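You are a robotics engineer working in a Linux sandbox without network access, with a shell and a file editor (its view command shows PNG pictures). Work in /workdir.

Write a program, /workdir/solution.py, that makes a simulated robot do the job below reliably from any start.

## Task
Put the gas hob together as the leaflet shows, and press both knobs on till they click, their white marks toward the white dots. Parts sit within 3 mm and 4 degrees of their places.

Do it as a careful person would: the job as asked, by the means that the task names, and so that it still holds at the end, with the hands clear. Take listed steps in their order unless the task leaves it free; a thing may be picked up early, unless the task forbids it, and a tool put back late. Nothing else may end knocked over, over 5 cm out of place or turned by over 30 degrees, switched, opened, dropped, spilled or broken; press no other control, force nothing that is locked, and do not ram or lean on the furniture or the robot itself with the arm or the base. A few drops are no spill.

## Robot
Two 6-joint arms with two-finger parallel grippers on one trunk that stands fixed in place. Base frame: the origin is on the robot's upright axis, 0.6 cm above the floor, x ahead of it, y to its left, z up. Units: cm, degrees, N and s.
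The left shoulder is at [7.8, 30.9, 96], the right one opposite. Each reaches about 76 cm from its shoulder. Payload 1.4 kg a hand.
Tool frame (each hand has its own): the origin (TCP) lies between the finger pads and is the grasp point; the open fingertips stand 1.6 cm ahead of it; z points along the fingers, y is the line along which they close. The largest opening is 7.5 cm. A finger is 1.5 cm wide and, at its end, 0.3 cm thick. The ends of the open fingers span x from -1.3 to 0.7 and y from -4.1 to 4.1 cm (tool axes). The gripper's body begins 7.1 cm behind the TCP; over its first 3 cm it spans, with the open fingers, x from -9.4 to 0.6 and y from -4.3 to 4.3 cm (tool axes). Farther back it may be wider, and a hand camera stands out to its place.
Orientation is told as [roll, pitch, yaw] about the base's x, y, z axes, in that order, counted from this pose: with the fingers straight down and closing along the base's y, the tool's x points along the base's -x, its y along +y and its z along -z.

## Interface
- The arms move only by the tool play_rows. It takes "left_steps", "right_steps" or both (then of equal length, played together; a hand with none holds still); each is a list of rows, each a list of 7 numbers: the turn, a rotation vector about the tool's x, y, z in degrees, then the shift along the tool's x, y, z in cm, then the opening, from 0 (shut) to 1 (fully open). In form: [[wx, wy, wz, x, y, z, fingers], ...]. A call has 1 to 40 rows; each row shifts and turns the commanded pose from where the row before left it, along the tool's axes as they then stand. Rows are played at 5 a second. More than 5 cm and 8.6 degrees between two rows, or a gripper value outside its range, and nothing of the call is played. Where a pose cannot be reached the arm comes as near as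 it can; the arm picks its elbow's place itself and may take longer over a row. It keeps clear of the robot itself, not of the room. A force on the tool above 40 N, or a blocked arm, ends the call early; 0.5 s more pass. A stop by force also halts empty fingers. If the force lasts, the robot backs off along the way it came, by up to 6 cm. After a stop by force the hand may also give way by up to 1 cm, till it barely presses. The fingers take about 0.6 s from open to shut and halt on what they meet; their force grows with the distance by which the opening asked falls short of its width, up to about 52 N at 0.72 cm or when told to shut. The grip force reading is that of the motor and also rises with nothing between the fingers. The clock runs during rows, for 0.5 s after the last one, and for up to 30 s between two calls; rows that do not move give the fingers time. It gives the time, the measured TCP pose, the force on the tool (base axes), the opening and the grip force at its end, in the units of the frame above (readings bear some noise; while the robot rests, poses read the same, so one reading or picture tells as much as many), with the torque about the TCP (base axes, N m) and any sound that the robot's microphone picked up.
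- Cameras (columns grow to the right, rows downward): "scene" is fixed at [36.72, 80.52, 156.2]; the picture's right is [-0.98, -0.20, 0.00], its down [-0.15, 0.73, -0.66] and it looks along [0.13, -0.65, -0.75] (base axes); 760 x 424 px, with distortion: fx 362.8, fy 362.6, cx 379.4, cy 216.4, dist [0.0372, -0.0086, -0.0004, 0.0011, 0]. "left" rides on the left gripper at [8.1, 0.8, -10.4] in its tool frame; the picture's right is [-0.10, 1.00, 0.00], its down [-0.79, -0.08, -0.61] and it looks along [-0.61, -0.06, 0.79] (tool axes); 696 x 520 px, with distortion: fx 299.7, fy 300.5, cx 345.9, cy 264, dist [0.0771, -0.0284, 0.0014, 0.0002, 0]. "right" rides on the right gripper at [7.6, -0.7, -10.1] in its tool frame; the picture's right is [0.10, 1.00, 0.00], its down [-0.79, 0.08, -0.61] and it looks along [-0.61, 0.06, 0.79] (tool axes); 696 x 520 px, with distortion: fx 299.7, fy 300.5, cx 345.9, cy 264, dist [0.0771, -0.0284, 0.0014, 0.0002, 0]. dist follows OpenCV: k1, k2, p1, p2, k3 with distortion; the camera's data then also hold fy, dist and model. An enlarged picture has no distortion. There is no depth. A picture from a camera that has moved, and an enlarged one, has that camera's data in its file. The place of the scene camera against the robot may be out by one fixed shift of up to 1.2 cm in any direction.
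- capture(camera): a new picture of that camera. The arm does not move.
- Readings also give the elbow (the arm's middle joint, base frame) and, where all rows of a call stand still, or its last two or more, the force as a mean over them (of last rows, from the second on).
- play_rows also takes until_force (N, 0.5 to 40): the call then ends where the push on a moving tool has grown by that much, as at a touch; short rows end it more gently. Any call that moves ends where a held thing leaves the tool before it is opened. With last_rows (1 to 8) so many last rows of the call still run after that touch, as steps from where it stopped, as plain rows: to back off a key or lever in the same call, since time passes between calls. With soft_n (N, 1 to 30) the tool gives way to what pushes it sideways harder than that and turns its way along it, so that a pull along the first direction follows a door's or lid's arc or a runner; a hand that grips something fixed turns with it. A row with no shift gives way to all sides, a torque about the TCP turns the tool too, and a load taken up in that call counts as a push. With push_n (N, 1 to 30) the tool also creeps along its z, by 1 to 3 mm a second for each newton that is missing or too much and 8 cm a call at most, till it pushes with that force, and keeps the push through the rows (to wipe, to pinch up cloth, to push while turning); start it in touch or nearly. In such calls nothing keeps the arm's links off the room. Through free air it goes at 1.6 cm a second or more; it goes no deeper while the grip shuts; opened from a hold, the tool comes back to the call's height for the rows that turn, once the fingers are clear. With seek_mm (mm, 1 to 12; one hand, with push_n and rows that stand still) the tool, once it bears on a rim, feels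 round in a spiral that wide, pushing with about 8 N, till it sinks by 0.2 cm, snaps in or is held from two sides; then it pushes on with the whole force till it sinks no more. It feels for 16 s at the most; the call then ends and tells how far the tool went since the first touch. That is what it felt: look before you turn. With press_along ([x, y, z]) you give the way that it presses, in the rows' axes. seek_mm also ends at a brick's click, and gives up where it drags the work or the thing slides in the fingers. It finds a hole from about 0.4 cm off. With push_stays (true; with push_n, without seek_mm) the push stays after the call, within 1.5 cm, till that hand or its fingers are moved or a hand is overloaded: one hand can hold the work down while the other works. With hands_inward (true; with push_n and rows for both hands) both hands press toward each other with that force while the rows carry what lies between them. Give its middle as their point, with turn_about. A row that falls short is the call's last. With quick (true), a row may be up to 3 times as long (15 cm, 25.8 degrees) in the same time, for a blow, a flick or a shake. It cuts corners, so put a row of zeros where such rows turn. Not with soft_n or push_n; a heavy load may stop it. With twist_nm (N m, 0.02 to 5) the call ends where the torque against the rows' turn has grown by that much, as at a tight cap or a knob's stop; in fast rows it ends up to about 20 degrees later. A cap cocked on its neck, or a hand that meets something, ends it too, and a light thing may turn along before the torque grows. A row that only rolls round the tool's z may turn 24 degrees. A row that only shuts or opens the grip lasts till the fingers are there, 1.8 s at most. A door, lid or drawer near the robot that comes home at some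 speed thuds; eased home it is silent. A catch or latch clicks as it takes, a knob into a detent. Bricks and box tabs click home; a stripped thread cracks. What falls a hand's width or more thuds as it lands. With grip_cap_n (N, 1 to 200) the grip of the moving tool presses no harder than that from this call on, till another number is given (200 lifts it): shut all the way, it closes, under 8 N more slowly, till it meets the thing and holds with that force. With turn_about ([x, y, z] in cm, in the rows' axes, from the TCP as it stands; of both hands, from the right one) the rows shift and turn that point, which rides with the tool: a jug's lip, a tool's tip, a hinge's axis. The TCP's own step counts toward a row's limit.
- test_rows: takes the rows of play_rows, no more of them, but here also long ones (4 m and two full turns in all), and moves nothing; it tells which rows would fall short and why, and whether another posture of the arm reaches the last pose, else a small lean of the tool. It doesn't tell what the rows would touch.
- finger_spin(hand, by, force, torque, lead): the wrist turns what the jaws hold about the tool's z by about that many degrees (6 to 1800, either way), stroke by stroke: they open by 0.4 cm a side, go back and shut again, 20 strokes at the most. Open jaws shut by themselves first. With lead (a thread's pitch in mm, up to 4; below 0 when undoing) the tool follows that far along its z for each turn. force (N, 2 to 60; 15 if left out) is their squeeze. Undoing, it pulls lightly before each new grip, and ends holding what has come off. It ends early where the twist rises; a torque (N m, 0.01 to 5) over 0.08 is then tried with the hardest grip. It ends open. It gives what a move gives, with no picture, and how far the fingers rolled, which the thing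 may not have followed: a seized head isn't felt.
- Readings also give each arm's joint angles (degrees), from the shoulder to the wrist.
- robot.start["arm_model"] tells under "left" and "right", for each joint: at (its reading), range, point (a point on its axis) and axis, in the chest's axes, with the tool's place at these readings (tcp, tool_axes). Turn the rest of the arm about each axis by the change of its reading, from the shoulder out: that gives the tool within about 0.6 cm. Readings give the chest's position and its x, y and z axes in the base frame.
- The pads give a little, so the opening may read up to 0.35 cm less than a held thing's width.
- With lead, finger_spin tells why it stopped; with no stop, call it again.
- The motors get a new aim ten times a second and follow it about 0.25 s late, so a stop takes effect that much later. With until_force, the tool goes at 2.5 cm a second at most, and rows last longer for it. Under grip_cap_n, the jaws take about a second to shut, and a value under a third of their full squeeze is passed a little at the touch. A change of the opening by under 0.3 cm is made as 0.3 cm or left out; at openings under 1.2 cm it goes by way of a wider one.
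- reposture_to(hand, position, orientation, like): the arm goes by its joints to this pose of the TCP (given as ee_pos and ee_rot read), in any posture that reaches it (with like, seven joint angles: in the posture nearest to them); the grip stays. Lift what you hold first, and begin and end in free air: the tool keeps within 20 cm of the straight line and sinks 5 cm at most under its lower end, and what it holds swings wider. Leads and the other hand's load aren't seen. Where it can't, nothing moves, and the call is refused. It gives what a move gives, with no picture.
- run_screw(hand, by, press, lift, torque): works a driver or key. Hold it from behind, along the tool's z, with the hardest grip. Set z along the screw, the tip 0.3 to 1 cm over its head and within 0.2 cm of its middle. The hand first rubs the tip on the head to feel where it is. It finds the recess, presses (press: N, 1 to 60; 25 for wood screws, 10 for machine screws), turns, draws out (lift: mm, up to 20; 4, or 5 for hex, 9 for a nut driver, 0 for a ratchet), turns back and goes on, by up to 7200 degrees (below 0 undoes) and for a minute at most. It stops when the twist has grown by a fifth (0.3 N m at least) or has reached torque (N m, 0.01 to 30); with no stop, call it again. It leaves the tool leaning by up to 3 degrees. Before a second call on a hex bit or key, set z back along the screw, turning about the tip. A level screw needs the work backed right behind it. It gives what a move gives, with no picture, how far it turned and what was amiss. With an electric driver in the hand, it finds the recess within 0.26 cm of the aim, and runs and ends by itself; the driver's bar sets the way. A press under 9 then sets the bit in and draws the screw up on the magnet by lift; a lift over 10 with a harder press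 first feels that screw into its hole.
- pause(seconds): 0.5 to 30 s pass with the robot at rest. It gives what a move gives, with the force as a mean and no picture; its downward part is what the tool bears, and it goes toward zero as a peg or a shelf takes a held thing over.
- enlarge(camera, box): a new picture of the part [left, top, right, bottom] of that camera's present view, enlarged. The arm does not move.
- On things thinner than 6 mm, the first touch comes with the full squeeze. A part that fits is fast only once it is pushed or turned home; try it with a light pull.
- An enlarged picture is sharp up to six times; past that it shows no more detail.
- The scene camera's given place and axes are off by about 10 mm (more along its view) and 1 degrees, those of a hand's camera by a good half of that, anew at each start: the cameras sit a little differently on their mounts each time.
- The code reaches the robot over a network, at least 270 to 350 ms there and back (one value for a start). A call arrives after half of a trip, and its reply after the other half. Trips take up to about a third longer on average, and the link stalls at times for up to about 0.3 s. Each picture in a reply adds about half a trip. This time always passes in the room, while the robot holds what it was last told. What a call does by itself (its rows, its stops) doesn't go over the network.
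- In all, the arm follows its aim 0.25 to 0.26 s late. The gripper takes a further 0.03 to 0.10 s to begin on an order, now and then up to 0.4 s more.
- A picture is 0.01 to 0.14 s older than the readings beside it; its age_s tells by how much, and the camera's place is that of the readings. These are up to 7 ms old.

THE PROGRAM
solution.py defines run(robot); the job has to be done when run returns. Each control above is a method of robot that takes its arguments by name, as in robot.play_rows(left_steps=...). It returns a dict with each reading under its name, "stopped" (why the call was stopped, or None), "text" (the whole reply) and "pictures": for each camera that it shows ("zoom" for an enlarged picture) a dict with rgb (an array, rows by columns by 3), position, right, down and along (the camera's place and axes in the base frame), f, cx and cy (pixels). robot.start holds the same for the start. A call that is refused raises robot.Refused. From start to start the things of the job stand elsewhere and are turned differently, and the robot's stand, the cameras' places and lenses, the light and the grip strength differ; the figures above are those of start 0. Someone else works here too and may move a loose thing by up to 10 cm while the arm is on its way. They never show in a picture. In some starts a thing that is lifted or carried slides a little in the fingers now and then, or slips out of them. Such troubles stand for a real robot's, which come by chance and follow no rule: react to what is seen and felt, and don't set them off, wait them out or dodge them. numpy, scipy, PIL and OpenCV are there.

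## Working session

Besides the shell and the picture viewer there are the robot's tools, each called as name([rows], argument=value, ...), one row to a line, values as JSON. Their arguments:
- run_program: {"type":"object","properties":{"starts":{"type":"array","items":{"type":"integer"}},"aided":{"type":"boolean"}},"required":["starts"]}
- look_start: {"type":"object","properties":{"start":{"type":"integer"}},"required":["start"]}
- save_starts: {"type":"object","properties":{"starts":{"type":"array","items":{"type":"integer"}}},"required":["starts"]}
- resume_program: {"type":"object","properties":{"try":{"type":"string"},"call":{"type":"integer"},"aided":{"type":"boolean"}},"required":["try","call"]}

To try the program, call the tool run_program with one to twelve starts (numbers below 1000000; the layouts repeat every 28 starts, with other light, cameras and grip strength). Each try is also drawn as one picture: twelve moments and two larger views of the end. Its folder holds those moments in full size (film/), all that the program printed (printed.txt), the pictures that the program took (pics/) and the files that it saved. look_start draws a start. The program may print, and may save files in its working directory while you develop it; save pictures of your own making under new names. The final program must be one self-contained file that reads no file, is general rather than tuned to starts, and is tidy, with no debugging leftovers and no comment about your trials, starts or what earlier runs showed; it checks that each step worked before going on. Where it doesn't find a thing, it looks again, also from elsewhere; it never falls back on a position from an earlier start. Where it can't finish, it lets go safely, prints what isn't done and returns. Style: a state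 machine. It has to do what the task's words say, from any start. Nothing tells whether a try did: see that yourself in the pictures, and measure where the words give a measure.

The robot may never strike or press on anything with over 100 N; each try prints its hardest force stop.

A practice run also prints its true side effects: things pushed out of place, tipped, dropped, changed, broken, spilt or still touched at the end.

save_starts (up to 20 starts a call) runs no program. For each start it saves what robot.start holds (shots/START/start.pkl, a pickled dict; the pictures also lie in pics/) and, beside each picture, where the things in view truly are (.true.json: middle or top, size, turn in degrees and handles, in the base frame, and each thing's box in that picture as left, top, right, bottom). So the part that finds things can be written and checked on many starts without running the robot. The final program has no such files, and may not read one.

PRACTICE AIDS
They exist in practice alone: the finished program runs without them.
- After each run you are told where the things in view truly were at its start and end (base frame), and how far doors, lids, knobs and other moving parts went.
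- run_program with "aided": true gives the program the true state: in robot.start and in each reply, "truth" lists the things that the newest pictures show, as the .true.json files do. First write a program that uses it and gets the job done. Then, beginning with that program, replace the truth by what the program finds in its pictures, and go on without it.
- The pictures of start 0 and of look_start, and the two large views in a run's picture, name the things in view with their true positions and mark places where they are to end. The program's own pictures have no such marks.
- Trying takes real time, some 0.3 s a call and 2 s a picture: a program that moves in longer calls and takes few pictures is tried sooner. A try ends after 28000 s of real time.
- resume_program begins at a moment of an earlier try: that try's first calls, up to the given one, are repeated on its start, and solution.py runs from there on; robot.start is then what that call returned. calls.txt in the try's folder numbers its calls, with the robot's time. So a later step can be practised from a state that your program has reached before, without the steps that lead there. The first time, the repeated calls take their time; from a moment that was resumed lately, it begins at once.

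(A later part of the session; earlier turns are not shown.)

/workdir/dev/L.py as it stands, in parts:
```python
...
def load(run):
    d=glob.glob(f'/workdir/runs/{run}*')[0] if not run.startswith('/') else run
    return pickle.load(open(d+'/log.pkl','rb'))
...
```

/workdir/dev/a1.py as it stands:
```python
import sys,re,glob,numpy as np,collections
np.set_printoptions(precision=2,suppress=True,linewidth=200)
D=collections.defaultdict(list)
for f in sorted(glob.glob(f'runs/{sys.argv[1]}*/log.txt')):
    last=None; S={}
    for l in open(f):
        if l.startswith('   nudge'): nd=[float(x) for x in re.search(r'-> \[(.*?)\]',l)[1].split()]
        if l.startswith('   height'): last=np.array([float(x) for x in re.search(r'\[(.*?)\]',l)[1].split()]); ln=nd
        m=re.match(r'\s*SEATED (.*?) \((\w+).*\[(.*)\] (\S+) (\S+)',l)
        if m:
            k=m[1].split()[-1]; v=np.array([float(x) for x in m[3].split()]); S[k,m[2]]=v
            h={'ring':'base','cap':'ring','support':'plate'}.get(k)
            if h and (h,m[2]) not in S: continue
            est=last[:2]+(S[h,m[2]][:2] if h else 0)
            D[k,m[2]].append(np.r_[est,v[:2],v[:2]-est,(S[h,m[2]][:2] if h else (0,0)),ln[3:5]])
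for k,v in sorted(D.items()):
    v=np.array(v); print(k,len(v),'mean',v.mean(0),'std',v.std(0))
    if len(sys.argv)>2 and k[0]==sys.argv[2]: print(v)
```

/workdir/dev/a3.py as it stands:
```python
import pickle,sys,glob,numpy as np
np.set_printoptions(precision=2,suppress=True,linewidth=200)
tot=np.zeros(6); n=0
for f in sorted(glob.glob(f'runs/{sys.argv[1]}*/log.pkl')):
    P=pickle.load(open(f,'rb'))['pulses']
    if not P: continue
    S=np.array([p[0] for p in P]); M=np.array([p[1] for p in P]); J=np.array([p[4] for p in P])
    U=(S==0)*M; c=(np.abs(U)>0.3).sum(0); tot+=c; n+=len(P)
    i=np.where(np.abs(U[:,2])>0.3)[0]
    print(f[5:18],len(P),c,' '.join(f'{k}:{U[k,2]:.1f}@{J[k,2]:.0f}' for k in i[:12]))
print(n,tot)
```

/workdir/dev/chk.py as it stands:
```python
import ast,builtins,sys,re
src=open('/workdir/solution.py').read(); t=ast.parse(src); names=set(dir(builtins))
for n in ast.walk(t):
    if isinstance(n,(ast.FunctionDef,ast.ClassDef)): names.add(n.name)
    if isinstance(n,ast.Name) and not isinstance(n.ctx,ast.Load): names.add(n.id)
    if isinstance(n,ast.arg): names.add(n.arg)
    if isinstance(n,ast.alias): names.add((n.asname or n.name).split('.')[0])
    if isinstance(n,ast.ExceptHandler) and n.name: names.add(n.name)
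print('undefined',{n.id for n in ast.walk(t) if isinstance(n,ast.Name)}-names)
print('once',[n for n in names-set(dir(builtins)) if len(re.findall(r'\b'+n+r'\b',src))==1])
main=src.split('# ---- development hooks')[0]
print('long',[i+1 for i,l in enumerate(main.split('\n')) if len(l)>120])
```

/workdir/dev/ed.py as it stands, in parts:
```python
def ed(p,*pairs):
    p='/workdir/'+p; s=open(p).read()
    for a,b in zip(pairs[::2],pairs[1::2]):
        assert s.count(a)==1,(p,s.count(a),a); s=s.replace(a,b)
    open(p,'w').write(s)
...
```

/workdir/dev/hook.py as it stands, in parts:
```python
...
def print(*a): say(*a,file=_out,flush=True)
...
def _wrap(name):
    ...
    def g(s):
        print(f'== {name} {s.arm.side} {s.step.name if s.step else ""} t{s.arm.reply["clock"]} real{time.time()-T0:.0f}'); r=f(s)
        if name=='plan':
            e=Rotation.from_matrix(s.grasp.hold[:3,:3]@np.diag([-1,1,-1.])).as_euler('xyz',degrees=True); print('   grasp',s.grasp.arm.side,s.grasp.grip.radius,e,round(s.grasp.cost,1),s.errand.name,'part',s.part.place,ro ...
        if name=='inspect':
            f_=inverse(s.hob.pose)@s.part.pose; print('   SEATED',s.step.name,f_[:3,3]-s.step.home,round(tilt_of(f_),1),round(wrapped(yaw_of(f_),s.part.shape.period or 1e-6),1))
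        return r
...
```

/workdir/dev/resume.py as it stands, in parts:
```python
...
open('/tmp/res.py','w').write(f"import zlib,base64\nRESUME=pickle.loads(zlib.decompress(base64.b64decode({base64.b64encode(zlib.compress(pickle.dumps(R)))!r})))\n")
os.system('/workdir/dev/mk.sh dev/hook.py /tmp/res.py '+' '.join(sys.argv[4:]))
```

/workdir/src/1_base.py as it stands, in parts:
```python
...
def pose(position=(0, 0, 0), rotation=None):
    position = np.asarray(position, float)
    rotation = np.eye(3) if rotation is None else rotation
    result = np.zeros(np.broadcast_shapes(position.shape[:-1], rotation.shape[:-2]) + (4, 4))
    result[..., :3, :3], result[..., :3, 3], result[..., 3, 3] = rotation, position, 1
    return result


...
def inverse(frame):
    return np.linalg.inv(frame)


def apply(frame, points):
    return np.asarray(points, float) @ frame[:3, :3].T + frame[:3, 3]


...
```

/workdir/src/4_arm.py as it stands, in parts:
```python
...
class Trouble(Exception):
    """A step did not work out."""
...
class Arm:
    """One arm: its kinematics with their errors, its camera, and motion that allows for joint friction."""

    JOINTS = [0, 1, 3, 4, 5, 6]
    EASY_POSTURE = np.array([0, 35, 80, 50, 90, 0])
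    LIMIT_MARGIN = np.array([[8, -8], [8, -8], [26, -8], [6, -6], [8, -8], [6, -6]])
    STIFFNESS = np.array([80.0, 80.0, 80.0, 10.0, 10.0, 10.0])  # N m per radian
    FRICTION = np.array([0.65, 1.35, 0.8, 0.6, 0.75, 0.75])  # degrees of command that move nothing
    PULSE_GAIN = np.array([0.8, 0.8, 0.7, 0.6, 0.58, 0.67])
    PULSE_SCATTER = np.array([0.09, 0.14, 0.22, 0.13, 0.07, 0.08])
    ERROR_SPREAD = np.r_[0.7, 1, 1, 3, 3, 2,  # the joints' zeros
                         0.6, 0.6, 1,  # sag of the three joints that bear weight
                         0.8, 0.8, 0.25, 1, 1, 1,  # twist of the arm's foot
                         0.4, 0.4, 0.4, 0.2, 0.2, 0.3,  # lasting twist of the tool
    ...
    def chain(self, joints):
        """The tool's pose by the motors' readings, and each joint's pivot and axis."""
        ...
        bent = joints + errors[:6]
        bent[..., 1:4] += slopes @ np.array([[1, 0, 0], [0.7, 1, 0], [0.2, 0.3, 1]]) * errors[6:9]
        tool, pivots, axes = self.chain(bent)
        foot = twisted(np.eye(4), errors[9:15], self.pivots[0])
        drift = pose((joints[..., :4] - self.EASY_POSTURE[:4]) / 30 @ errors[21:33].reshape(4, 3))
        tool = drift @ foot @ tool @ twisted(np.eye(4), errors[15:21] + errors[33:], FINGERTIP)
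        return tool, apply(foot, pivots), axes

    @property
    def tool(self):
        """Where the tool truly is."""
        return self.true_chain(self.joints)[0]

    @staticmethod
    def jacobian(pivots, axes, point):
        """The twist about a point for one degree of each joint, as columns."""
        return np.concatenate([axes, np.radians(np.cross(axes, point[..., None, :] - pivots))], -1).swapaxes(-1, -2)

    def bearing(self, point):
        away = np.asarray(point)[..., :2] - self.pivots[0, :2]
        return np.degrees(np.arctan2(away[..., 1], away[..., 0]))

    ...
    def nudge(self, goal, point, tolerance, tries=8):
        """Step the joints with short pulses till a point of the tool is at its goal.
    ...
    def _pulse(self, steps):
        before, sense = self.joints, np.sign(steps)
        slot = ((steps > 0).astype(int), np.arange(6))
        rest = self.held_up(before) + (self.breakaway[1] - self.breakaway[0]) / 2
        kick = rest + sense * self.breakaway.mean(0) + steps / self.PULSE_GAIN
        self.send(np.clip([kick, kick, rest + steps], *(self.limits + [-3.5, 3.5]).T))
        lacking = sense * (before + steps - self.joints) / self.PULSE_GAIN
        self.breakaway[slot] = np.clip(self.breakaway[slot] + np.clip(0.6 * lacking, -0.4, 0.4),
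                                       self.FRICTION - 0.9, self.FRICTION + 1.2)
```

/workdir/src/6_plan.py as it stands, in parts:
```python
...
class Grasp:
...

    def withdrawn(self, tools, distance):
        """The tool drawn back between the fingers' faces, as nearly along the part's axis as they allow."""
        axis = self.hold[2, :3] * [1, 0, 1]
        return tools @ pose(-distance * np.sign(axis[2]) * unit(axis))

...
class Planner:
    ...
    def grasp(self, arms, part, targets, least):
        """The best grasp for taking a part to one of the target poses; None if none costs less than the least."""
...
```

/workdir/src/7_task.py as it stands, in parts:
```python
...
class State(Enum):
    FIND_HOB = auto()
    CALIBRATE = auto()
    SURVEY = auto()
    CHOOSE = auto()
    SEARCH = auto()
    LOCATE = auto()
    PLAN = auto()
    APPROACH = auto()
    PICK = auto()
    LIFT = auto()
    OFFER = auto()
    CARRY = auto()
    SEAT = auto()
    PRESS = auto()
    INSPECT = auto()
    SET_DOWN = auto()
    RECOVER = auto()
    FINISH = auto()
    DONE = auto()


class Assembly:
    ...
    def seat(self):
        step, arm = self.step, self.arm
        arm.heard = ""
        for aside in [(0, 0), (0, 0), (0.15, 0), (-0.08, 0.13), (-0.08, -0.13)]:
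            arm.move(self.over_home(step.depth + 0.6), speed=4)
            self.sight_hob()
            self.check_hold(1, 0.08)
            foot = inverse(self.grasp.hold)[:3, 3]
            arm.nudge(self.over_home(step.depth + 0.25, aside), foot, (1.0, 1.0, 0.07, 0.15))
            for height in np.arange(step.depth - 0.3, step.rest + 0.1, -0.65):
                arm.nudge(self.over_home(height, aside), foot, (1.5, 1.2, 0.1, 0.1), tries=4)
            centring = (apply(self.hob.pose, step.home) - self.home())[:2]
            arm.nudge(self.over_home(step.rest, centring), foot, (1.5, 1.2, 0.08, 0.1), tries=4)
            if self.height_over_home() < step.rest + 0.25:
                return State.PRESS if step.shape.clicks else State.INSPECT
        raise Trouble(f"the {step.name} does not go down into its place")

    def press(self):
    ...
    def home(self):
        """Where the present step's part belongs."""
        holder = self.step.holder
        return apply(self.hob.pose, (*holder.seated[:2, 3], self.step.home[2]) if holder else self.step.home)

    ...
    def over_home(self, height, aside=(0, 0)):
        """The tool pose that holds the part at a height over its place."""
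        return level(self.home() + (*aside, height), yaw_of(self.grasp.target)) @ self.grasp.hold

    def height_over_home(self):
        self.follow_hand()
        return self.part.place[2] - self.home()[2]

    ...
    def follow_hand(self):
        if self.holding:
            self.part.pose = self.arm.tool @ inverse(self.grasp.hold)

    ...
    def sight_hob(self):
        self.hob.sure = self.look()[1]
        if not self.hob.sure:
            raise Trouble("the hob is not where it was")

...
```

```bash
cd /workdir && python3 - <<'EOF'
import pickle,numpy as np
np.set_printoptions(precision=2,suppress=True,linewidth=200)
P=pickle.load(open('/workdir/runs/023_start117/log.pkl','rb'))['pulses']
print(' '.join(f'{k}:{p[1][2]-p[0][2]:.1f}@{p[4][2]:.0f}' for k,p in enumerate(P) if abs(p[1][2]-p[0][2])>0.9))
k=0
for i,l in enumerate(open('/workdir/runs/023_start117/log.txt'),1):
    if l.startswith('   nudge'): k+=int(l.split()[1])
    if l[0].isupper(): print(i,k,l[:110].strip())
O=pickle.load(open('runs/029_start147/x.pkl','rb'))
F=np.array([o['F'][0] for o in O[3:32]]); print(F, np.corrcoef(F[1:],F[:-1])[0,1])
EOF
```

```text
0:-1.4@37 142:-1.5@51 150:-1.1@53 154:-1.2@51 174:-1.5@49 194:-1.2@62 197:-1.1@59 221:-1.2@50 223:-1.5@48 224:-2.4@47 225:-2.8@44 226:-0.9@41 228:-1.4@40 229:-0.9@38 230:-2.4@37 232:-1.5@38 233:-1.2@36 242:-1.3@45 243:-1.0@44 244:-3.0@43 245:-3.2@40 246:-1.9@37 247:-5.4@35 248:-1.8@29 251:-1.5@47 252:-1.5@46 253:-2.0@44 254:-2.4@42 255:-2.1@40 256:-1.3@39 257:-1.0@38 258:-2.5@37 259:-2.4@34 260:-2.5@32 261:-3.3@29 262:-3.7@27 263:-3.9@23 266:-1.6@46 267:-1.3@45 268:-1.9@43 269:-1.5@42 270:-1.3@41 271:-1.3@40 272:-1.4@39 273:-2.4@37 274:-4.8@35 279:-1.5@47 280:-0.9@45 282:-1.8@44 283:-1.0@42
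362 88 PICK: the fingers do not get to the small burner base (small burner)
855 355 The hob is assembled.
[-0.9 -0.8  1.5  2.8  1.7  2.6 -1.9 -4.4 -1.8 -3.7 -0.4 -5.   3.3  3.5  0.2  3.5  4.3  1.1  0.3  0.7  4.8 -0.8 -3.   2.8  3.   1.2  2.3 -2.2 -0.2] 0.24014523019107162
```

```bash
cd /workdir && python3 - <<'EOF'
exec(open('dev/ed.py').read())
ed('src/4_arm.py',
'''                                       self.FRICTION - 0.9, self.FRICTION + 1.2)
''','''                                       self.FRICTION - 0.9, self.FRICTION + 1.2)
        # An elbow that creeps unasked shows that the commanded pose lies nearer or farther than reckoned.
        creep = np.clip(self.joints - before, -1.5, 1.5)[2]
        if steps[2] == 0 and abs(creep) > 0.2:
            self.aim = pose((self.chain(before + creep * self.FOLDING)[0] - self.chain(before)[0])[:3, 3]) @ self.aim
''',
'''    LIMIT_MARGIN =''','''    FOLDING = np.array([0, -0.5, 1, -0.5, 0, 0])  # draws the tool straight toward the shoulder
    LIMIT_MARGIN =''')
ed('src/7_task.py',
'''    SEAT = auto()
''','''    SEAT = auto()
    CENTRE = auto()
''',
'''            centring = (apply(self.hob.pose, step.home) - self.home())[:2]
            arm.nudge(self.over_home(step.rest, centring), foot, (1.5, 1.2, 0.08, 0.1), tries=4)
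            if self.height_over_home() < step.rest + 0.25:
                return State.PRESS if step.shape.clicks else State.INSPECT
        raise Trouble(f"the {step.name} does not go down into its place")
''','''            arm.nudge(self.over_middle(step.rest), foot, (1.5, 1.2, 0.08, 0.1), tries=4)
            if self.height_over_home() < step.rest + 0.25:
                return State.PRESS if step.shape.clicks else State.CENTRE
        raise Trouble(f"the {step.name} does not go down into its place")

    def centre(self):
        """A part has some play in its seat: look again, and shift it to the middle."""
        for _ in range(3):
            self.sight_hob()
            self.follow_hand()
            if np.hypot(*(self.part.place - apply(self.hob.pose, self.step.home))[:2]) < 0.13:
                break
            self.arm.nudge(self.over_middle(self.step.rest + 0.08), self.grasp.foot, (2, 1.5, 0.07, 0.1), tries=5)
        return State.INSPECT
''',
'''            foot = inverse(self.grasp.hold)[:3, 3]
''','''            foot = self.grasp.foot
''',
'''    def height_over_home(self):''','''    def over_middle(self, height):
        """As over_home, but for the very middle of the burner, whatever play the parts below have taken up."""
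        return self.over_home(height, (apply(self.hob.pose, self.step.home) - self.home())[:2])

    def height_over_home(self):''')
ed('src/6_plan.py',
'''    def withdrawn(self, tools, distance):''','''    @property
    def foot(self):
        """The middle of the part's underside, in the tool frame."""
        return inverse(self.hold)[:3, 3]

    def withdrawn(self, tools, distance):''')
ed('dev/hook.py',"        if name=='inspect':","        if name=='centre': s.follow_hand(); print('   height',s.part.place-s.home(),'open',s.arm.opening)\n        if name=='inspect':")
EOF
dev/mk.sh && python3 dev/chk.py && dev/mk.sh dev/hook.py
```

```text
undefined set()
once ['lift', 'carry', 'approach', 'plan', 'calibrate', 'press', 'inspect', 'locate', 'recover', 'offer', 'choose', 'survey', 'pick']
long []
```

run_program(starts=[149,152,165,167,140,144,151,164,157,153])

```text
start 149: the program ran to its end; ended at 1461 s after 722 calls; force stops 0; side effects: none; picture: runs/030_start149/film.png
truly, at the start (base frame, cm): gas hob middle [41.2, 8.0, 77.7], turned -86.0 degrees; drip plate middle [56.7, 50.7, 74.8], turned 91.0 degrees; large burner base middle [64.2, 36.9, 75.4], turned -172.0 degrees; large flame ring middle [50.5, 37.6, 75.0], turned 91.0 degrees; large burner cap middle [41.0, 37.2, 74.9], turned 91.0 degrees; pan support middle [37.7, 50.3, 77.2], turned -89.0 degrees; drip plate middle [58.4, -34.6, 74.8], turned 91.0 degrees; small burner base middle [64.4, -18.9, 75.4], turned -137.0 degrees; small flame ring middle [51.7, -21.8, 75.0], turned 91.0 degrees; small burner cap middle [40.4, -22.5, 74.9], turned 26.0 degrees; pan support middle [39.4, -35.0, 77.2], turned -89.0 degrees; gas knob middle [31.0, 37.2, 75.4],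 turned 53.0 degrees; gas knob middle [32.3, -20.9, 75.4], turned -100.0 degrees; purple burner tray middle [48.3, -30.6, 74.4], turned -89.0 degrees; cream burner tray middle [46.8, 46.3, 74.4], turned -89.0 degrees
truly, at the end (base frame, cm): gas hob middle [41.2, 8.0, 77.7], turned -86.0 degrees; drip plate middle [42.7, 19.2, 80.6], turned 79.0 degrees; large burner base middle [42.6, 19.1, 81.5], turned 147.0 degrees; large flame ring middle [42.6, 19.2, 83.0], turned 66.0 degrees; large burner cap middle [42.6, 19.2, 83.9], turned 50.0 degrees; pan support middle [42.7, 19.1, 83.0], turned -176.0 degrees; drip plate middle [44.1, -2.7, 80.6], turned 80.0 degrees; small burner base middle [44.0, -2.9, 81.5], turned -102.0 degrees; small flame ring middle [44.1, -3.0, 83.0], turned 110.0 degrees; small burner cap middle [44.0, -2.9, 83.9], turned 70.0 degrees; pan support middle [44.2, -2.8, 83.0], turned 4.0 degrees; gas knob middle [30.1, 11.8, 81.2], turned -86.0 degrees; gas knob middle [30.7, 2.8, 81.2], turned -86.0 degrees; purple burner tray middle [48.3, -30.6, 74.4], turned -89.0 degrees; cream burner tray middle [46.8, 46.3, 74.4], turned -89.0 degrees

start 152: the program ran to its end; ended at 1224 s after 623 calls; force stops 0; side effects: none; picture: runs/030_start152/film.png
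truly, at the start (base frame, cm): gas hob middle [42.8, 6.7, 78.6], turned -80.0 degrees; drip plate middle [48.4, 51.1, 75.7], turned 100.0 degrees; large burner base middle [58.1, 38.3, 76.3], turned 75.0 degrees; large flame ring middle [44.3, 37.2, 75.9], turned 100.0 degrees; large burner cap middle [35.0, 35.3, 75.8], turned 100.0 degrees; pan support middle [29.7, 47.7, 78.1], turned -80.0 degrees; drip plate middle [63.8, -34.8, 75.7], turned 100.0 degrees; small burner base middle [65.1, -21.4, 76.3], turned 100.0 degrees; small flame ring middle [55.2, -21.2, 75.9], turned 96.0 degrees; small burner cap middle [48.5, -22.0, 75.8], turned -160.0 degrees; pan support middle [45.1, -38.0, 78.1], turned -80.0 degrees; gas knob middle [27.9, 32.6, 76.3], turned 57.0 degrees; gas knob middle [37.4, -25.7, 76.3], turned -45.0 degrees; cream burner tray middle [39.3, 45.2, 75.3], turned -80.0 degrees; purple burner tray middle [53.3, -32.3, 75.3], turned -80.0 degrees
truly, at the end (base frame, cm): gas hob middle [42.8, 6.7, 78.6], turned -80.0 degrees; drip plate middle [43.0, 17.9, 81.5], turned 51.0 degrees; large burner base middle [43.0, 18.0, 82.4], turned 52.0 degrees; large flame ring middle [42.9, 17.9, 83.9], turned 82.0 degrees; large burner cap middle [42.9, 17.9, 84.8], turned 66.0 degrees; pan support middle [43.1, 17.9, 83.9], turned -170.0 degrees; drip plate middle [47.0, -3.8, 81.5], turned 125.0 degrees; small burner base middle [46.9, -3.8, 82.4], turned 127.0 degrees; small flame ring middle [46.9, -3.9, 83.9], turned 48.0 degrees; small burner cap middle [46.9, -3.9, 84.8], turned 152.0 degrees; pan support middle [47.0, -3.8, 83.9], turned 10.0 degrees; gas knob middle [31.4, 9.2, 82.1], turned -81.0 degrees; gas knob middle [33.0, 0.3,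 82.1], turned -79.0 degrees; cream burner tray middle [39.3, 45.2, 75.3], turned -80.0 degrees; purple burner tray middle [53.3, -32.3, 75.3], turned -80.0 degrees

start 165: the program ran to its end; ended at 1377 s after 701 calls; force stops 0; side effects: none; picture: runs/030_start165/film.png
truly, at the start (base frame, cm): gas hob middle [50.8, 3.6, 77.2], turned -90.0 degrees; drip plate middle [61.9, 46.1, 74.3], turned 91.0 degrees; large burner base middle [65.6, 33.2, 74.9], turned 91.0 degrees; large flame ring middle [55.6, 33.0, 74.5], turned 91.0 degrees; large burner cap middle [46.1, 32.6, 74.4], turned 91.0 degrees; pan support middle [42.9, 45.8, 76.7], turned -89.0 degrees; drip plate middle [62.1, -40.9, 74.3], turned 87.0 degrees; small burner base middle [65.9, -25.4, 74.9], turned 79.0 degrees; small flame ring middle [56.4, -27.5, 74.5], turned 87.0 degrees; small burner cap middle [46.9, -26.8, 74.4], turned 87.0 degrees; pan support middle [43.1, -39.8, 76.7], turned -93.0 degrees; gas knob middle [37.6, 32.3, 74.9], turned -124.0 degrees; gas knob middle [35.8, -26.2, 74.9], turned 45.0 degrees; cream burner tray middle [51.9, 41.7, 73.9], turned -89.0 degrees; purple burner tray middle [52.4, -36.1, 73.9], turned -93.0 degrees
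truly, at the end (base frame, cm): gas hob middle [50.8, 3.6, 77.2], turned -90.0 degrees; drip plate middle [52.9, 14.6, 80.1], turned 61.0 degrees; large burner base middle [53.0, 14.7, 81.0], turned 47.0 degrees; large flame ring middle [53.0, 14.8, 82.5], turned 76.0 degrees; large burner cap middle [53.0, 14.8, 83.4], turned 76.0 degrees; pan support middle [53.0, 14.5, 82.5], turned 180.0 degrees; drip plate middle [53.0, -7.3, 80.1], turned 117.0 degrees; small burner base middle [53.0, -7.4, 81.0], turned 108.0 degrees; small flame ring middle [52.9, -7.5, 82.5], turned 100.0 degrees; small burner cap middle [52.9, -7.4, 83.4], turned 117.0 degrees; pan support middle [53.1, -7.3, 82.5], turned 0.0 degrees; gas knob middle [40.0, 8.1, 80.7], turned -90.0 degrees; gas knob middle [40.0, -0.9, 80.7], turned -90.0 degrees; purple burner tray middle [52.4, -36.1, 73.9], turned -93.0 degrees; cream burner tray middle [51.9, 41.7, 73.9], turned -89.0 degrees

start 167: the program ran to its end; ended at 1264 s after 646 calls; force stops 0; side effects: none; picture: runs/030_start167/film.png
truly, at the start (base frame, cm): gas hob middle [49.1, 2.7, 77.6], turned -88.0 degrees; drip plate middle [60.2, 46.6, 74.7], turned 90.0 degrees; large burner base middle [63.7, 33.6, 75.3], turned 90.0 degrees; large flame ring middle [53.7, 33.5, 74.9], turned 90.0 degrees; large burner cap middle [44.2, 33.3, 74.8], turned 90.0 degrees; pan support middle [41.2, 46.5, 77.1], turned -90.0 degrees; drip plate middle [63.9, -41.4, 74.7], turned 91.0 degrees; small burner base middle [70.7, -25.1, 75.3], turned 68.0 degrees; small flame ring middle [57.2, -28.5, 74.9], turned 91.0 degrees; small burner cap middle [47.7, -28.4, 74.8], turned 91.0 degrees; pan support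 middle [44.9, -41.7, 77.1], turned -89.0 degrees; gas knob middle [36.0, 34.7, 75.3], turned 91.0 degrees; gas knob middle [41.6, -25.7, 75.3], turned 1.0 degrees; cream burner tray middle [50.2, 42.3, 74.3], turned -90.0 degrees; purple burner tray middle [53.8, -37.3, 74.3], turned -89.0 degrees
truly, at the end (base frame, cm): gas hob middle [49.1, 2.7, 77.6], turned -88.0 degrees; drip plate middle [50.7, 13.8, 80.5], turned 62.0 degrees; large burner base middle [50.8, 13.7, 81.4], turned 62.0 degrees; large flame ring middle [50.7, 13.7, 82.9], turned 78.0 degrees; large burner cap middle [50.7, 13.8, 83.8], turned 62.0 degrees; pan support middle [50.8, 13.8, 82.9], turned -178.0 degrees; drip plate middle [51.7, -8.3, 80.5], turned 123.0 degrees; small burner base middle [51.6, -8.2, 81.4], turned 101.0 degrees; small flame ring middle [51.5, -8.3, 82.9], turned 108.0 degrees; small burner cap middle [51.6, -8.3, 83.8], turned 108.0 degrees; pan support middle [51.8, -8.3, 82.9], turned 2.0 degrees; gas knob middle [38.1, 6.8, 81.1], turned -88.0 degrees; gas knob middle [38.4, -2.2, 81.1], turned -88.0 degrees; cream burner tray middle [50.2, 42.3, 74.3], turned -90.0 degrees; purple burner tray middle [53.8, -37.3, 74.3], turned -89.0 degrees

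start 140: the program ran to its end; ended at 1178 s after 597 calls; force stops 0; side effects: none; picture: runs/030_start140/film.png
truly, at the start (base frame, cm): gas hob middle [52.8, 6.7, 78.0], turned -97.0 degrees; drip plate middle [71.6, 46.9, 75.1], turned 81.0 degrees; large burner base middle [73.1, 33.5, 75.7], turned 81.0 degrees; large flame ring middle [63.2, 35.0, 75.3], turned 81.0 degrees; large burner cap middle [53.8, 36.3, 75.2], turned 81.0 degrees; pan support middle [52.8, 49.8, 77.5], turned -99.0 degrees; drip plate middle [58.2, -37.3, 75.1], turned 80.0 degrees; small burner base middle [64.5, -23.8, 75.7], turned 54.0 degrees; small flame ring middle [53.9, -23.4, 75.3], turned 80.0 degrees; small burner cap middle [44.8, -19.5, 75.2], turned -24.0 degrees; pan support middle [39.5, -34.1, 77.5], turned -100.0 degrees; gas knob middle [42.9, 37.5, 75.7], turned -118.0 degrees; gas knob middle [38.2, -21.0, 75.7], turned 167.0 degrees; purple burner tray middle [49.0, -31.5, 74.7], turned -100.0 degrees; cream burner tray middle [61.1, 44.3, 74.7], turned -99.0 degrees
truly, at the end (base frame, cm): gas hob middle [52.8, 6.7, 78.0], turned -97.0 degrees; drip plate middle [56.1, 17.4, 80.9], turned 26.0 degrees; large burner base middle [56.1, 17.4, 81.8], turned 12.0 degrees; large flame ring middle [56.1, 17.3, 83.3], turned 44.0 degrees; large burner cap middle [56.1, 17.3, 84.2], turned 60.0 degrees; pan support middle [56.2, 17.4, 83.3], turned 173.0 degrees; drip plate middle [53.7, -4.4, 80.9], turned 119.0 degrees; small burner base middle [53.7, -4.5, 81.8], turned 92.0 degrees; small flame ring middle [53.6, -4.4, 83.3], turned 89.0 degrees; small burner cap middle [53.6, -4.4, 84.2], turned -105.0 degrees; pan support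 middle [53.6, -4.4, 83.3], turned -96.0 degrees; gas knob middle [42.5, 12.4, 81.5], turned -96.0 degrees; gas knob middle [41.5, 3.5, 81.5], turned -97.0 degrees; purple burner tray middle [49.0, -31.5, 74.7], turned -100.0 degrees; cream burner tray middle [61.1, 44.3, 74.7], turned -99.0 degrees

start 144: the program ran to its end; ended at 1261 s after 634 calls; force stops 0; side effects: none; picture: runs/030_start144/film.png
truly, at the start (base frame, cm): gas hob middle [49.9, 5.9, 77.8], turned -94.0 degrees; drip plate middle [65.3, 47.9, 74.9], turned 86.0 degrees; large burner base middle [71.0, 33.5, 75.5], turned 110.0 degrees; large flame ring middle [57.8, 35.4, 75.1], turned 86.0 degrees; large burner cap middle [48.3, 35.9, 75.0], turned 86.0 degrees; pan support middle [46.3, 49.3, 77.3], turned -94.0 degrees; drip plate middle [57.0, -39.2, 74.9], turned 85.0 degrees; small burner base middle [71.6, -26.5, 75.1], turned -34.0 degrees; small flame ring middle [51.7, -25.7, 75.1], turned 85.0 degrees; small burner cap middle [44.8, -22.4, 75.0], turned -167.0 degrees; pan support middle [38.1, -37.6, 77.3], turned -95.0 degrees; gas knob middle [39.9, 36.4, 75.5], turned -129.0 degrees; gas knob middle [35.1, -25.3, 75.5], turned 67.0 degrees; cream burner tray middle [55.0, 44.5, 74.5], turned -94.0 degrees; purple burner tray middle [47.4, -34.2, 74.5], turned -95.0 degrees
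truly, at the end (base frame, cm): gas hob middle [49.9, 5.9, 77.8], turned -94.0 degrees; drip plate middle [53.0, 16.7, 80.7], turned 25.0 degrees; large burner base middle [53.0, 16.6, 81.6], turned 56.0 degrees; large flame ring middle [52.9, 16.7, 83.1], turned 52.0 degrees; large burner cap middle [53.0, 16.7, 84.0], turned 52.0 degrees; pan support middle [53.0, 16.7, 83.1], turned 176.0 degrees; drip plate middle [51.4, -5.3, 80.7], turned 127.0 degrees; small burner base middle [51.3, -5.3, 81.6], turned 6.0 degrees; small flame ring middle [51.2, -5.4, 83.1], turned 110.0 degrees; small burner cap middle [51.2, -5.4, 84.0], turned 145.0 degrees; pan support middle [51.3, -5.2, 83.1], turned -5.0 degrees; gas knob middle [39.5, 11.2, 81.3], turned -94.0 degrees; gas knob middle [38.8, 2.2, 81.3], turned -95.0 degrees; purple burner tray middle [47.4, -34.2, 74.5], turned -95.0 degrees; cream burner tray middle [55.0, 44.5, 74.5], turned -94.0 degrees

start 151: the program ran to its end; ended at 1237 s after 622 calls; force stops 0; side effects: none; picture: runs/030_start151/film.png
truly, at the start (base frame, cm): gas hob middle [43.8, 12.5, 78.2], turned -78.0 degrees; drip plate middle [48.3, 57.1, 75.3], turned 102.0 degrees; large burner base middle [54.4, 45.1, 76.0], turned 102.0 degrees; large flame ring middle [44.6, 43.0, 75.6], turned 102.0 degrees; large burner cap middle [35.3, 40.9, 75.5], turned 102.0 degrees; pan support middle [29.7, 53.2, 77.8], turned -78.0 degrees; drip plate middle [65.8, -27.2, 75.3], turned 104.0 degrees; small burner base middle [69.1, -9.5, 76.0], turned 16.0 degrees; small flame ring middle [56.3, -16.2, 75.6], turned 104.0 degrees; small burner cap middle [48.2, -15.4, 75.5], turned 155.0 degrees; pan support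 middle [47.4, -31.8, 77.8], turned -76.0 degrees; gas knob middle [27.1, 38.9, 75.9], turned -113.0 degrees; gas knob middle [36.3, -21.1, 75.9], turned 59.0 degrees; cream burner tray middle [39.4, 50.9, 75.0], turned -78.0 degrees; purple burner tray middle [55.1, -25.6, 75.0], turned -76.0 degrees
truly, at the end (base frame, cm): gas hob middle [43.8, 12.5, 78.2], turned -78.0 degrees; drip plate middle [43.7, 23.7, 81.1], turned 69.0 degrees; large burner base middle [43.7, 23.6, 82.1], turned 69.0 degrees; large flame ring middle [43.6, 23.5, 83.6], turned 69.0 degrees; pan support middle [43.6, 23.8, 83.6], turned -168.0 degrees; drip plate middle [48.2, 2.1, 81.1], turned 132.0 degrees; small burner base middle [48.3, 2.2, 82.1], turned 43.0 degrees; small flame ring middle [48.3, 2.1, 83.6], turned 132.0 degrees; small burner cap middle [48.3, 2.1, 84.5], turned 107.0 degrees; pan support middle [48.3, 2.2, 83.6], turned 12.0 degrees; gas knob middle [32.3, 14.7, 81.8], turned -78.0 degrees; gas knob middle [34.2, 5.9, 81.8], turned -77.0 degrees; cream burner tray middle [39.4, 50.9, 75.0], turned -78.0 degrees; purple burner tray middle [55.1, -25.5, 75.0], turned -76.0 degrees

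start 164: the program ran to its end; ended at 1313 s after 642 calls; force stops 0; side effects: none; picture: runs/030_start164/film.png
truly, at the start (base frame, cm): gas hob middle [45.6, 7.7, 76.9], turned -90.0 degrees; drip plate middle [57.2, 51.3, 74.0], turned 89.0 degrees; large burner base middle [60.4, 38.2, 74.7], turned 89.0 degrees; large flame ring middle [50.4, 38.5, 74.3], turned 89.0 degrees; large burner cap middle [40.9, 38.5, 74.2], turned 89.0 degrees; pan support middle [38.2, 51.8, 76.4], turned -91.0 degrees; drip plate middle [56.5, -36.7, 74.0], turned 90.0 degrees; small burner base middle [68.8, -20.4, 74.3], turned -94.0 degrees; small flame ring middle [47.6, -22.5, 74.3], turned 85.0 degrees; small burner cap middle [37.9, -23.2, 74.2], turned 123.0 degrees; pan support middle [37.5, -36.6, 76.4], turned -90.0 degrees; gas knob middle [31.3, 36.4, 74.6], turned -69.0 degrees; gas knob middle [29.5, -21.3, 74.6], turned 165.0 degrees; purple burner tray middle [46.5, -32.4, 73.7], turned -90.0 degrees; cream burner tray middle [47.1, 47.4, 73.7], turned -91.0 degrees
truly, at the end (base frame, cm): gas hob middle [45.6, 7.7, 76.9], turned -90.0 degrees; drip plate middle [47.8, 18.7, 79.8], turned 59.0 degrees; large burner base middle [47.7, 18.7, 80.8], turned 44.0 degrees; large flame ring middle [47.7, 18.8, 82.3], turned 59.0 degrees; large burner cap middle [47.7, 18.8, 83.2], turned 44.0 degrees; pan support middle [47.8, 18.7, 82.2], turned -180.0 degrees; drip plate middle [47.8, -3.3, 79.8], turned 135.0 degrees; small burner base middle [47.8, -3.3, 80.8], turned -61.0 degrees; small flame ring middle [47.8, -3.3, 82.3], turned 70.0 degrees; small burner cap middle [47.8, -3.4, 83.2], turned 138.0 degrees; pan support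 middle [47.8, -3.4, 82.2], turned 0.0 degrees; gas knob middle [34.8, 12.2, 80.5], turned -89.0 degrees; gas knob middle [34.8, 3.2, 80.5], turned -90.0 degrees; purple burner tray middle [46.5, -32.4, 73.7], turned -90.0 degrees; cream burner tray middle [47.1, 47.4, 73.7], turned -91.0 degrees

start 157: the program ran to its end; ended at 1297 s after 635 calls; force stops 0; side effects: none; picture: runs/030_start157/film.png
truly, at the start (base frame, cm): gas hob middle [40.0, 8.4, 78.3], turned -75.0 degrees; drip plate middle [43.3, 53.4, 75.4], turned 102.0 degrees; large burner base middle [49.3, 41.4, 76.1], turned 102.0 degrees; large flame ring middle [39.5, 39.4, 75.7], turned 102.0 degrees; large burner cap middle [30.3, 37.3, 75.6], turned 102.0 degrees; pan support middle [24.7, 49.6, 77.8], turned -78.0 degrees; drip plate middle [65.4, -29.4, 75.4], turned 109.0 degrees; small burner base middle [64.6, -16.0, 76.1], turned 109.0 degrees; small flame ring middle [55.1, -19.2, 75.7], turned 109.0 degrees; small burner cap middle [46.1, -22.0, 75.6], turned 109.0 degrees; pan support middle [47.5, -35.5, 77.8], turned -71.0 degrees; gas knob middle [22.0, 35.4, 76.0], turned -113.0 degrees; gas knob middle [38.7, -26.0, 76.0], turned -147.0 degrees; cream burner tray middle [34.3, 47.3, 75.1], turned -78.0 degrees; purple burner tray middle [54.6, -28.6, 75.1], turned -71.0 degrees
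truly, at the end (base frame, cm): gas hob middle [40.0, 8.4, 78.3], turned -75.0 degrees; drip plate middle [39.3, 19.7, 81.2], turned 57.0 degrees; large burner base middle [39.3, 19.7, 82.2], turned 72.0 degrees; large flame ring middle [39.3, 19.7, 83.7], turned 74.0 degrees; large burner cap middle [39.3, 19.6, 84.6], turned 41.0 degrees; pan support middle [39.5, 19.7, 83.6], turned -165.0 degrees; drip plate middle [44.9, -1.7, 81.2], turned -177.0 degrees; small burner base middle [44.9, -1.7, 82.2], turned 139.0 degrees; small flame ring middle [44.8, -1.7, 83.7], turned 124.0 degrees; small burner cap middle [44.9, -1.7, 84.6], turned 124.0 degrees; pan support middle [45.0, -1.7, 83.6], turned 15.0 degrees; gas knob middle [28.4, 10.1, 81.9], turned -76.0 degrees; gas knob middle [30.7, 1.4, 81.9], turned -75.0 degrees; cream burner tray middle [34.3, 47.3, 75.1], turned -78.0 degrees; purple burner tray middle [54.6, -28.6, 75.1], turned -71.0 degrees

start 153: the program ran to its end; ended at 1269 s after 643 calls; force stops 0; side effects: none; picture: runs/030_start153/film.png
truly, at the start (base frame, cm): gas hob middle [40.4, 3.2, 77.8], turned -76.0 degrees; drip plate middle [44.8, 47.7, 74.9], turned 102.0 degrees; large burner base middle [59.2, 35.2, 75.1], turned -88.0 degrees; large flame ring middle [41.1, 33.7, 75.1], turned 102.0 degrees; large burner cap middle [31.8, 31.5, 75.0], turned 102.0 degrees; pan support middle [26.2, 43.8, 77.3], turned -78.0 degrees; drip plate middle [65.6, -36.1, 74.9], turned 101.0 degrees; small burner base middle [70.4, -20.5, 75.5], turned -59.0 degrees; small flame ring middle [53.7, -24.4, 75.1], turned -49.0 degrees; small burner cap middle [45.6, -26.6, 75.0], turned 18.0 degrees; pan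 support middle [47.0, -39.8, 77.3], turned -79.0 degrees; gas knob middle [23.6, 29.6, 75.5], turned -113.0 degrees; gas knob middle [37.2, -26.6, 75.5], turned 119.0 degrees; cream burner tray middle [35.9, 41.6, 74.5], turned -78.0 degrees; purple burner tray middle [55.0, -33.9, 74.5], turned -79.0 degrees
truly, at the end (base frame, cm): gas hob middle [40.4, 3.2, 77.8], turned -76.0 degrees; drip plate middle [39.8, 14.5, 80.7], turned 43.0 degrees; large burner base middle [39.8, 14.4, 81.6], turned -133.0 degrees; large flame ring middle [39.8, 14.4, 83.1], turned 72.0 degrees; large burner cap middle [39.8, 14.4, 84.0], turned 41.0 degrees; pan support middle [39.9, 14.4, 83.1], turned -166.0 degrees; drip plate middle [45.3, -6.9, 80.7], turned 161.0 degrees; small burner base middle [45.3, -7.0, 81.6], turned -30.0 degrees; small flame ring middle [45.3, -7.1, 83.1], turned 11.0 degrees; small burner cap middle [45.4, -7.1, 84.0], turned 48.0 degrees; pan support middle [45.4, -7.0, 83.1], turned 15.0 degrees; gas knob middle [28.9, 4.9, 81.3], turned -76.0 degrees; gas knob middle [31.1, -3.8, 81.3], turned -76.0 degrees; cream burner tray middle [35.9, 41.6, 74.5], turned -78.0 degrees; purple burner tray middle [55.0, -33.9, 74.5], turned -79.0 degrees
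```

```bash
cd /workdir && python3 dev/t.py 030; python3 dev/a1.py 030 | sed 's/  */ /g'; python3 dev/a3.py 030 | cut -c1-130; grep SEATED runs/030_start151/log.txt; ls runs/030_start151/film | tail -4; ls runs/030_start151/pics | tail -4
```

```text
## 030_start140
 [901 The hob is assembled.] real 1348
## 030_start144
 [889 The hob is assembled.] real 1431
## 030_start149
188 drip plate/s: r:1C@58,-35,75 [221 PICK: the fingers have caught more than it] r:2C@58,-35,75 [324 PICK: the fingers have caught more than it] r:2C@58,-34,75
449 drip plate/l: l:1C@56,51,75 [478 PICK: the fingers have caught more than it] l:2C@56,51,75
836 small cap/s: r:2C@40,-22,75 [863 SLIP] r:2C@42,-11,81t6
 [1296 The hob is assembled.] real 1718
## 030_start151
 [879 The hob is assembled.] real 1556
## 030_start152
285 large base/l: lw:4C@59,38,75 [305 APPROACH: it has been moved] lw:3C@53,39,75
 [958 The hob is assembled.] real 1491
## 030_start153
247 drip plate/l: l:0C@45,48,75 [266 APPROACH: it has been moved] l:1C@42,49,75
 [965 The hob is assembled.] real 1481
## 030_start157
607 pan support/l: lw:1C@25,50,75 [636 APPROACH: it has been moved] lw:1C@34,47,75
 [883 The hob is assembled.] real 1603
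## 030_start164
609 pan support/l: lw:1C@38,52,74 [637 SLIP] lw:1C@37,51,74
 [957 The hob is assembled.] real 1439
## 030_start165
 [864 The hob is assembled.] real 1576
## 030_start167
 [880 The hob is assembled.] real 1516
('base', 'large') 10 mean [ 0.01 -0. 0.03 -0.01 0.02 -0.01 0. 0. -0. 0.02] std [0.02 0.05 0.02 0.05 0.02 0.03 0. 0. 0.02 0.04]
('base', 'small') 10 mean [ 0.02 0.01 0.04 0.02 0.02 0.02 0. 0. -0. -0.02] std [0.03 0.03 0.04 0.02 0.02 0.02 0. 0. 0.03 0.04]
('cap', 'large') 10 mean [-0.01 -0.01 -0.02 0.02 -0.01 0.02 -0.01 -0.02 0. 0. ] std [0.05 0.06 0.05 0.09 0.03 0.11 0.03 0.05 0.04 0.04]
('cap', 'small') 10 mean [ 0.01 0. -0.04 -0.03 -0.05 -0.04 0.01 0.04 -0.02 -0.02] std [0.05 0.06 0.05 0.07 0.03 0.05 0.05 0.06 0.04 0.03]
('knob', 'large') 10 mean [-0. 0.02 0.04 0.01 0.04 -0.01 0. 0. 0. -0.02] std [0.04 0.04 0.01 0.02 0.04 0.05 0. 0. 0.04 0.04]
('knob', 'small') 10 mean [-0.01 0. 0.02 0.04 0.02 0.04 0. 0. 0.01 -0. ] std [0.04 0.03 0.01 0.02 0.04 0.03 0. 0. 0.04 0.03]
('plate', 'large') 10 mean [ 0.01 0.02 0.04 -0.01 0.02 -0.03 0. 0. -0.02 -0. ] std [0.05 0.04 0.07 0.05 0.02 0.01 0. 0. 0.04 0.03]
('plate', 'small') 10 mean [ 0.01 0.01 0.04 0.06 0.03 0.05 0. 0. -0.01 -0.01] std [0.05 0.05 0.06 0.05 0.02 0.02 0. 0. 0.04 0.03]
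('ring', 'large') 10 mean [-0.04 -0.02 -0.01 -0.02 0.02 0. 0.03 -0.01 0.02 -0.01] std [0.04 0.05 0.03 0.05 0.01 0.01 0.02 0.05 0.04 0.02]
('ring', 'small') 10 mean [-0.01 0.01 0.01 0.04 0.03 0.03 0.04 0.02 -0. -0.01] std [0.05 0.05 0.05 0.06 0.01 0.02 0.04 0.02 0.04 0.04]
('support', 'large') 10 mean [ 0.03 -0.03 0.08 -0.01 0.05 0.01 0.04 -0.01 -0.04 0.01] std [0.07 0.04 0.07 0.04 0.02 0.04 0.07 0.05 0.07 0.04]
('support', 'small') 10 mean [ 0.05 -0. 0.09 0.04 0.04 0.04 0.04 0.06 -0.04 0.01] std [0.05 0.06 0.06 0.05 0.03 0.03 0.06 0.05 0.05 0.04]
030_start140/ 184 [0 0 5 0 0 0] 31:0.4@60 77:-0.5@50 78:0.9@49 82:-0.4@50 97:0.4@64
030_start144/ 220 [0 0 6 1 0 0] 14:-0.3@59 15:-0.4@58 27:-0.5@41 28:0.5@40 69:0.4@44 80:0.4@44
030_start149/ 238 [ 0  0 13  2  0  0] 0:0.9@57 1:-0.6@58 7:-0.9@58 11:0.4@63 12:0.4@63 15:0.6@64 22:0.4@53 25:-0.6@54 51:0.4@56 74
030_start151/ 202 [ 0  0 17  1  0  0] 38:1.2@42 39:1.0@43 40:0.3@44 41:-0.3@44 42:-0.9@44 44:-0.9@43 79:-0.3@59 111:1.1@59 112:0.7
030_start152/ 205 [0 1 3 0 0 0] 1:-0.3@55 6:1.0@54 86:-0.8@62
030_start153/ 223 [0 0 0 0 0 0] 
030_start157/ 233 [0 0 2 0 0 0] 3:0.4@45 97:-0.4@62
030_start164/ 206 [0 0 2 0 0 0] 123:-0.4@60 127:0.4@59
030_start165/ 284 [ 0  0 15  1  0  0] 3:0.4@51 31:0.8@60 59:0.7@55 62:-0.8@56 63:0.5@55 153:0.4@65 172:-0.3@49 176:-0.3@49 177:0.5
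030_start167/ 227 [0 0 4 0 0 0] 2:0.6@49 3:-0.8@49 63:-0.9@49 64:0.6@48
2222 [ 0.  1. 67.  5.  0.  0.]
   SEATED drip plate (small burner) [0.08 0.02 0.  ] 0.3 -0.0
   SEATED drip plate (large burner) [ 0.11 -0.03 -0.03] 0.0 -0.0
   SEATED large burner base (large burner) [ 0.04 -0.1  -0.04] 0.2 -0.0
   SEATED small burner base (small burner) [ 0.05 -0.01 -0.01] 0.2 0.0
   SEATED small flame ring (small burner) [ 0.02  0.08 -0.04] 0.0 -0.0
   SEATED large flame ring (large burner) [-0.04 -0.03 -0.08] 0.1 0.0
   SEATED large burner cap (large burner) [-0.12 -0.15  0.05] 0.1 0.0
   SEATED small burner cap (small burner) [ 0.02 -0.08  0.1 ] 0.2 -0.0
   SEATED pan support (small burner) [ 0.09  0.02 -0.04] 0.2 0.2
   SEATED pan support (large burner) [-0.06  0.07 -0.06] 0.1 -0.2
   SEATED knob (large burner) [ 0.05  0.02 -0.05] 0.6 -0.8
   SEATED knob (small burner) [ 0.02  0.01 -0.01] 0.5 1.5
08_739s.png
09_867s.png
10_1075s.png
11_1237s.png
679_left.json
679_left.png
680_zoom.json
680_zoom.png
```

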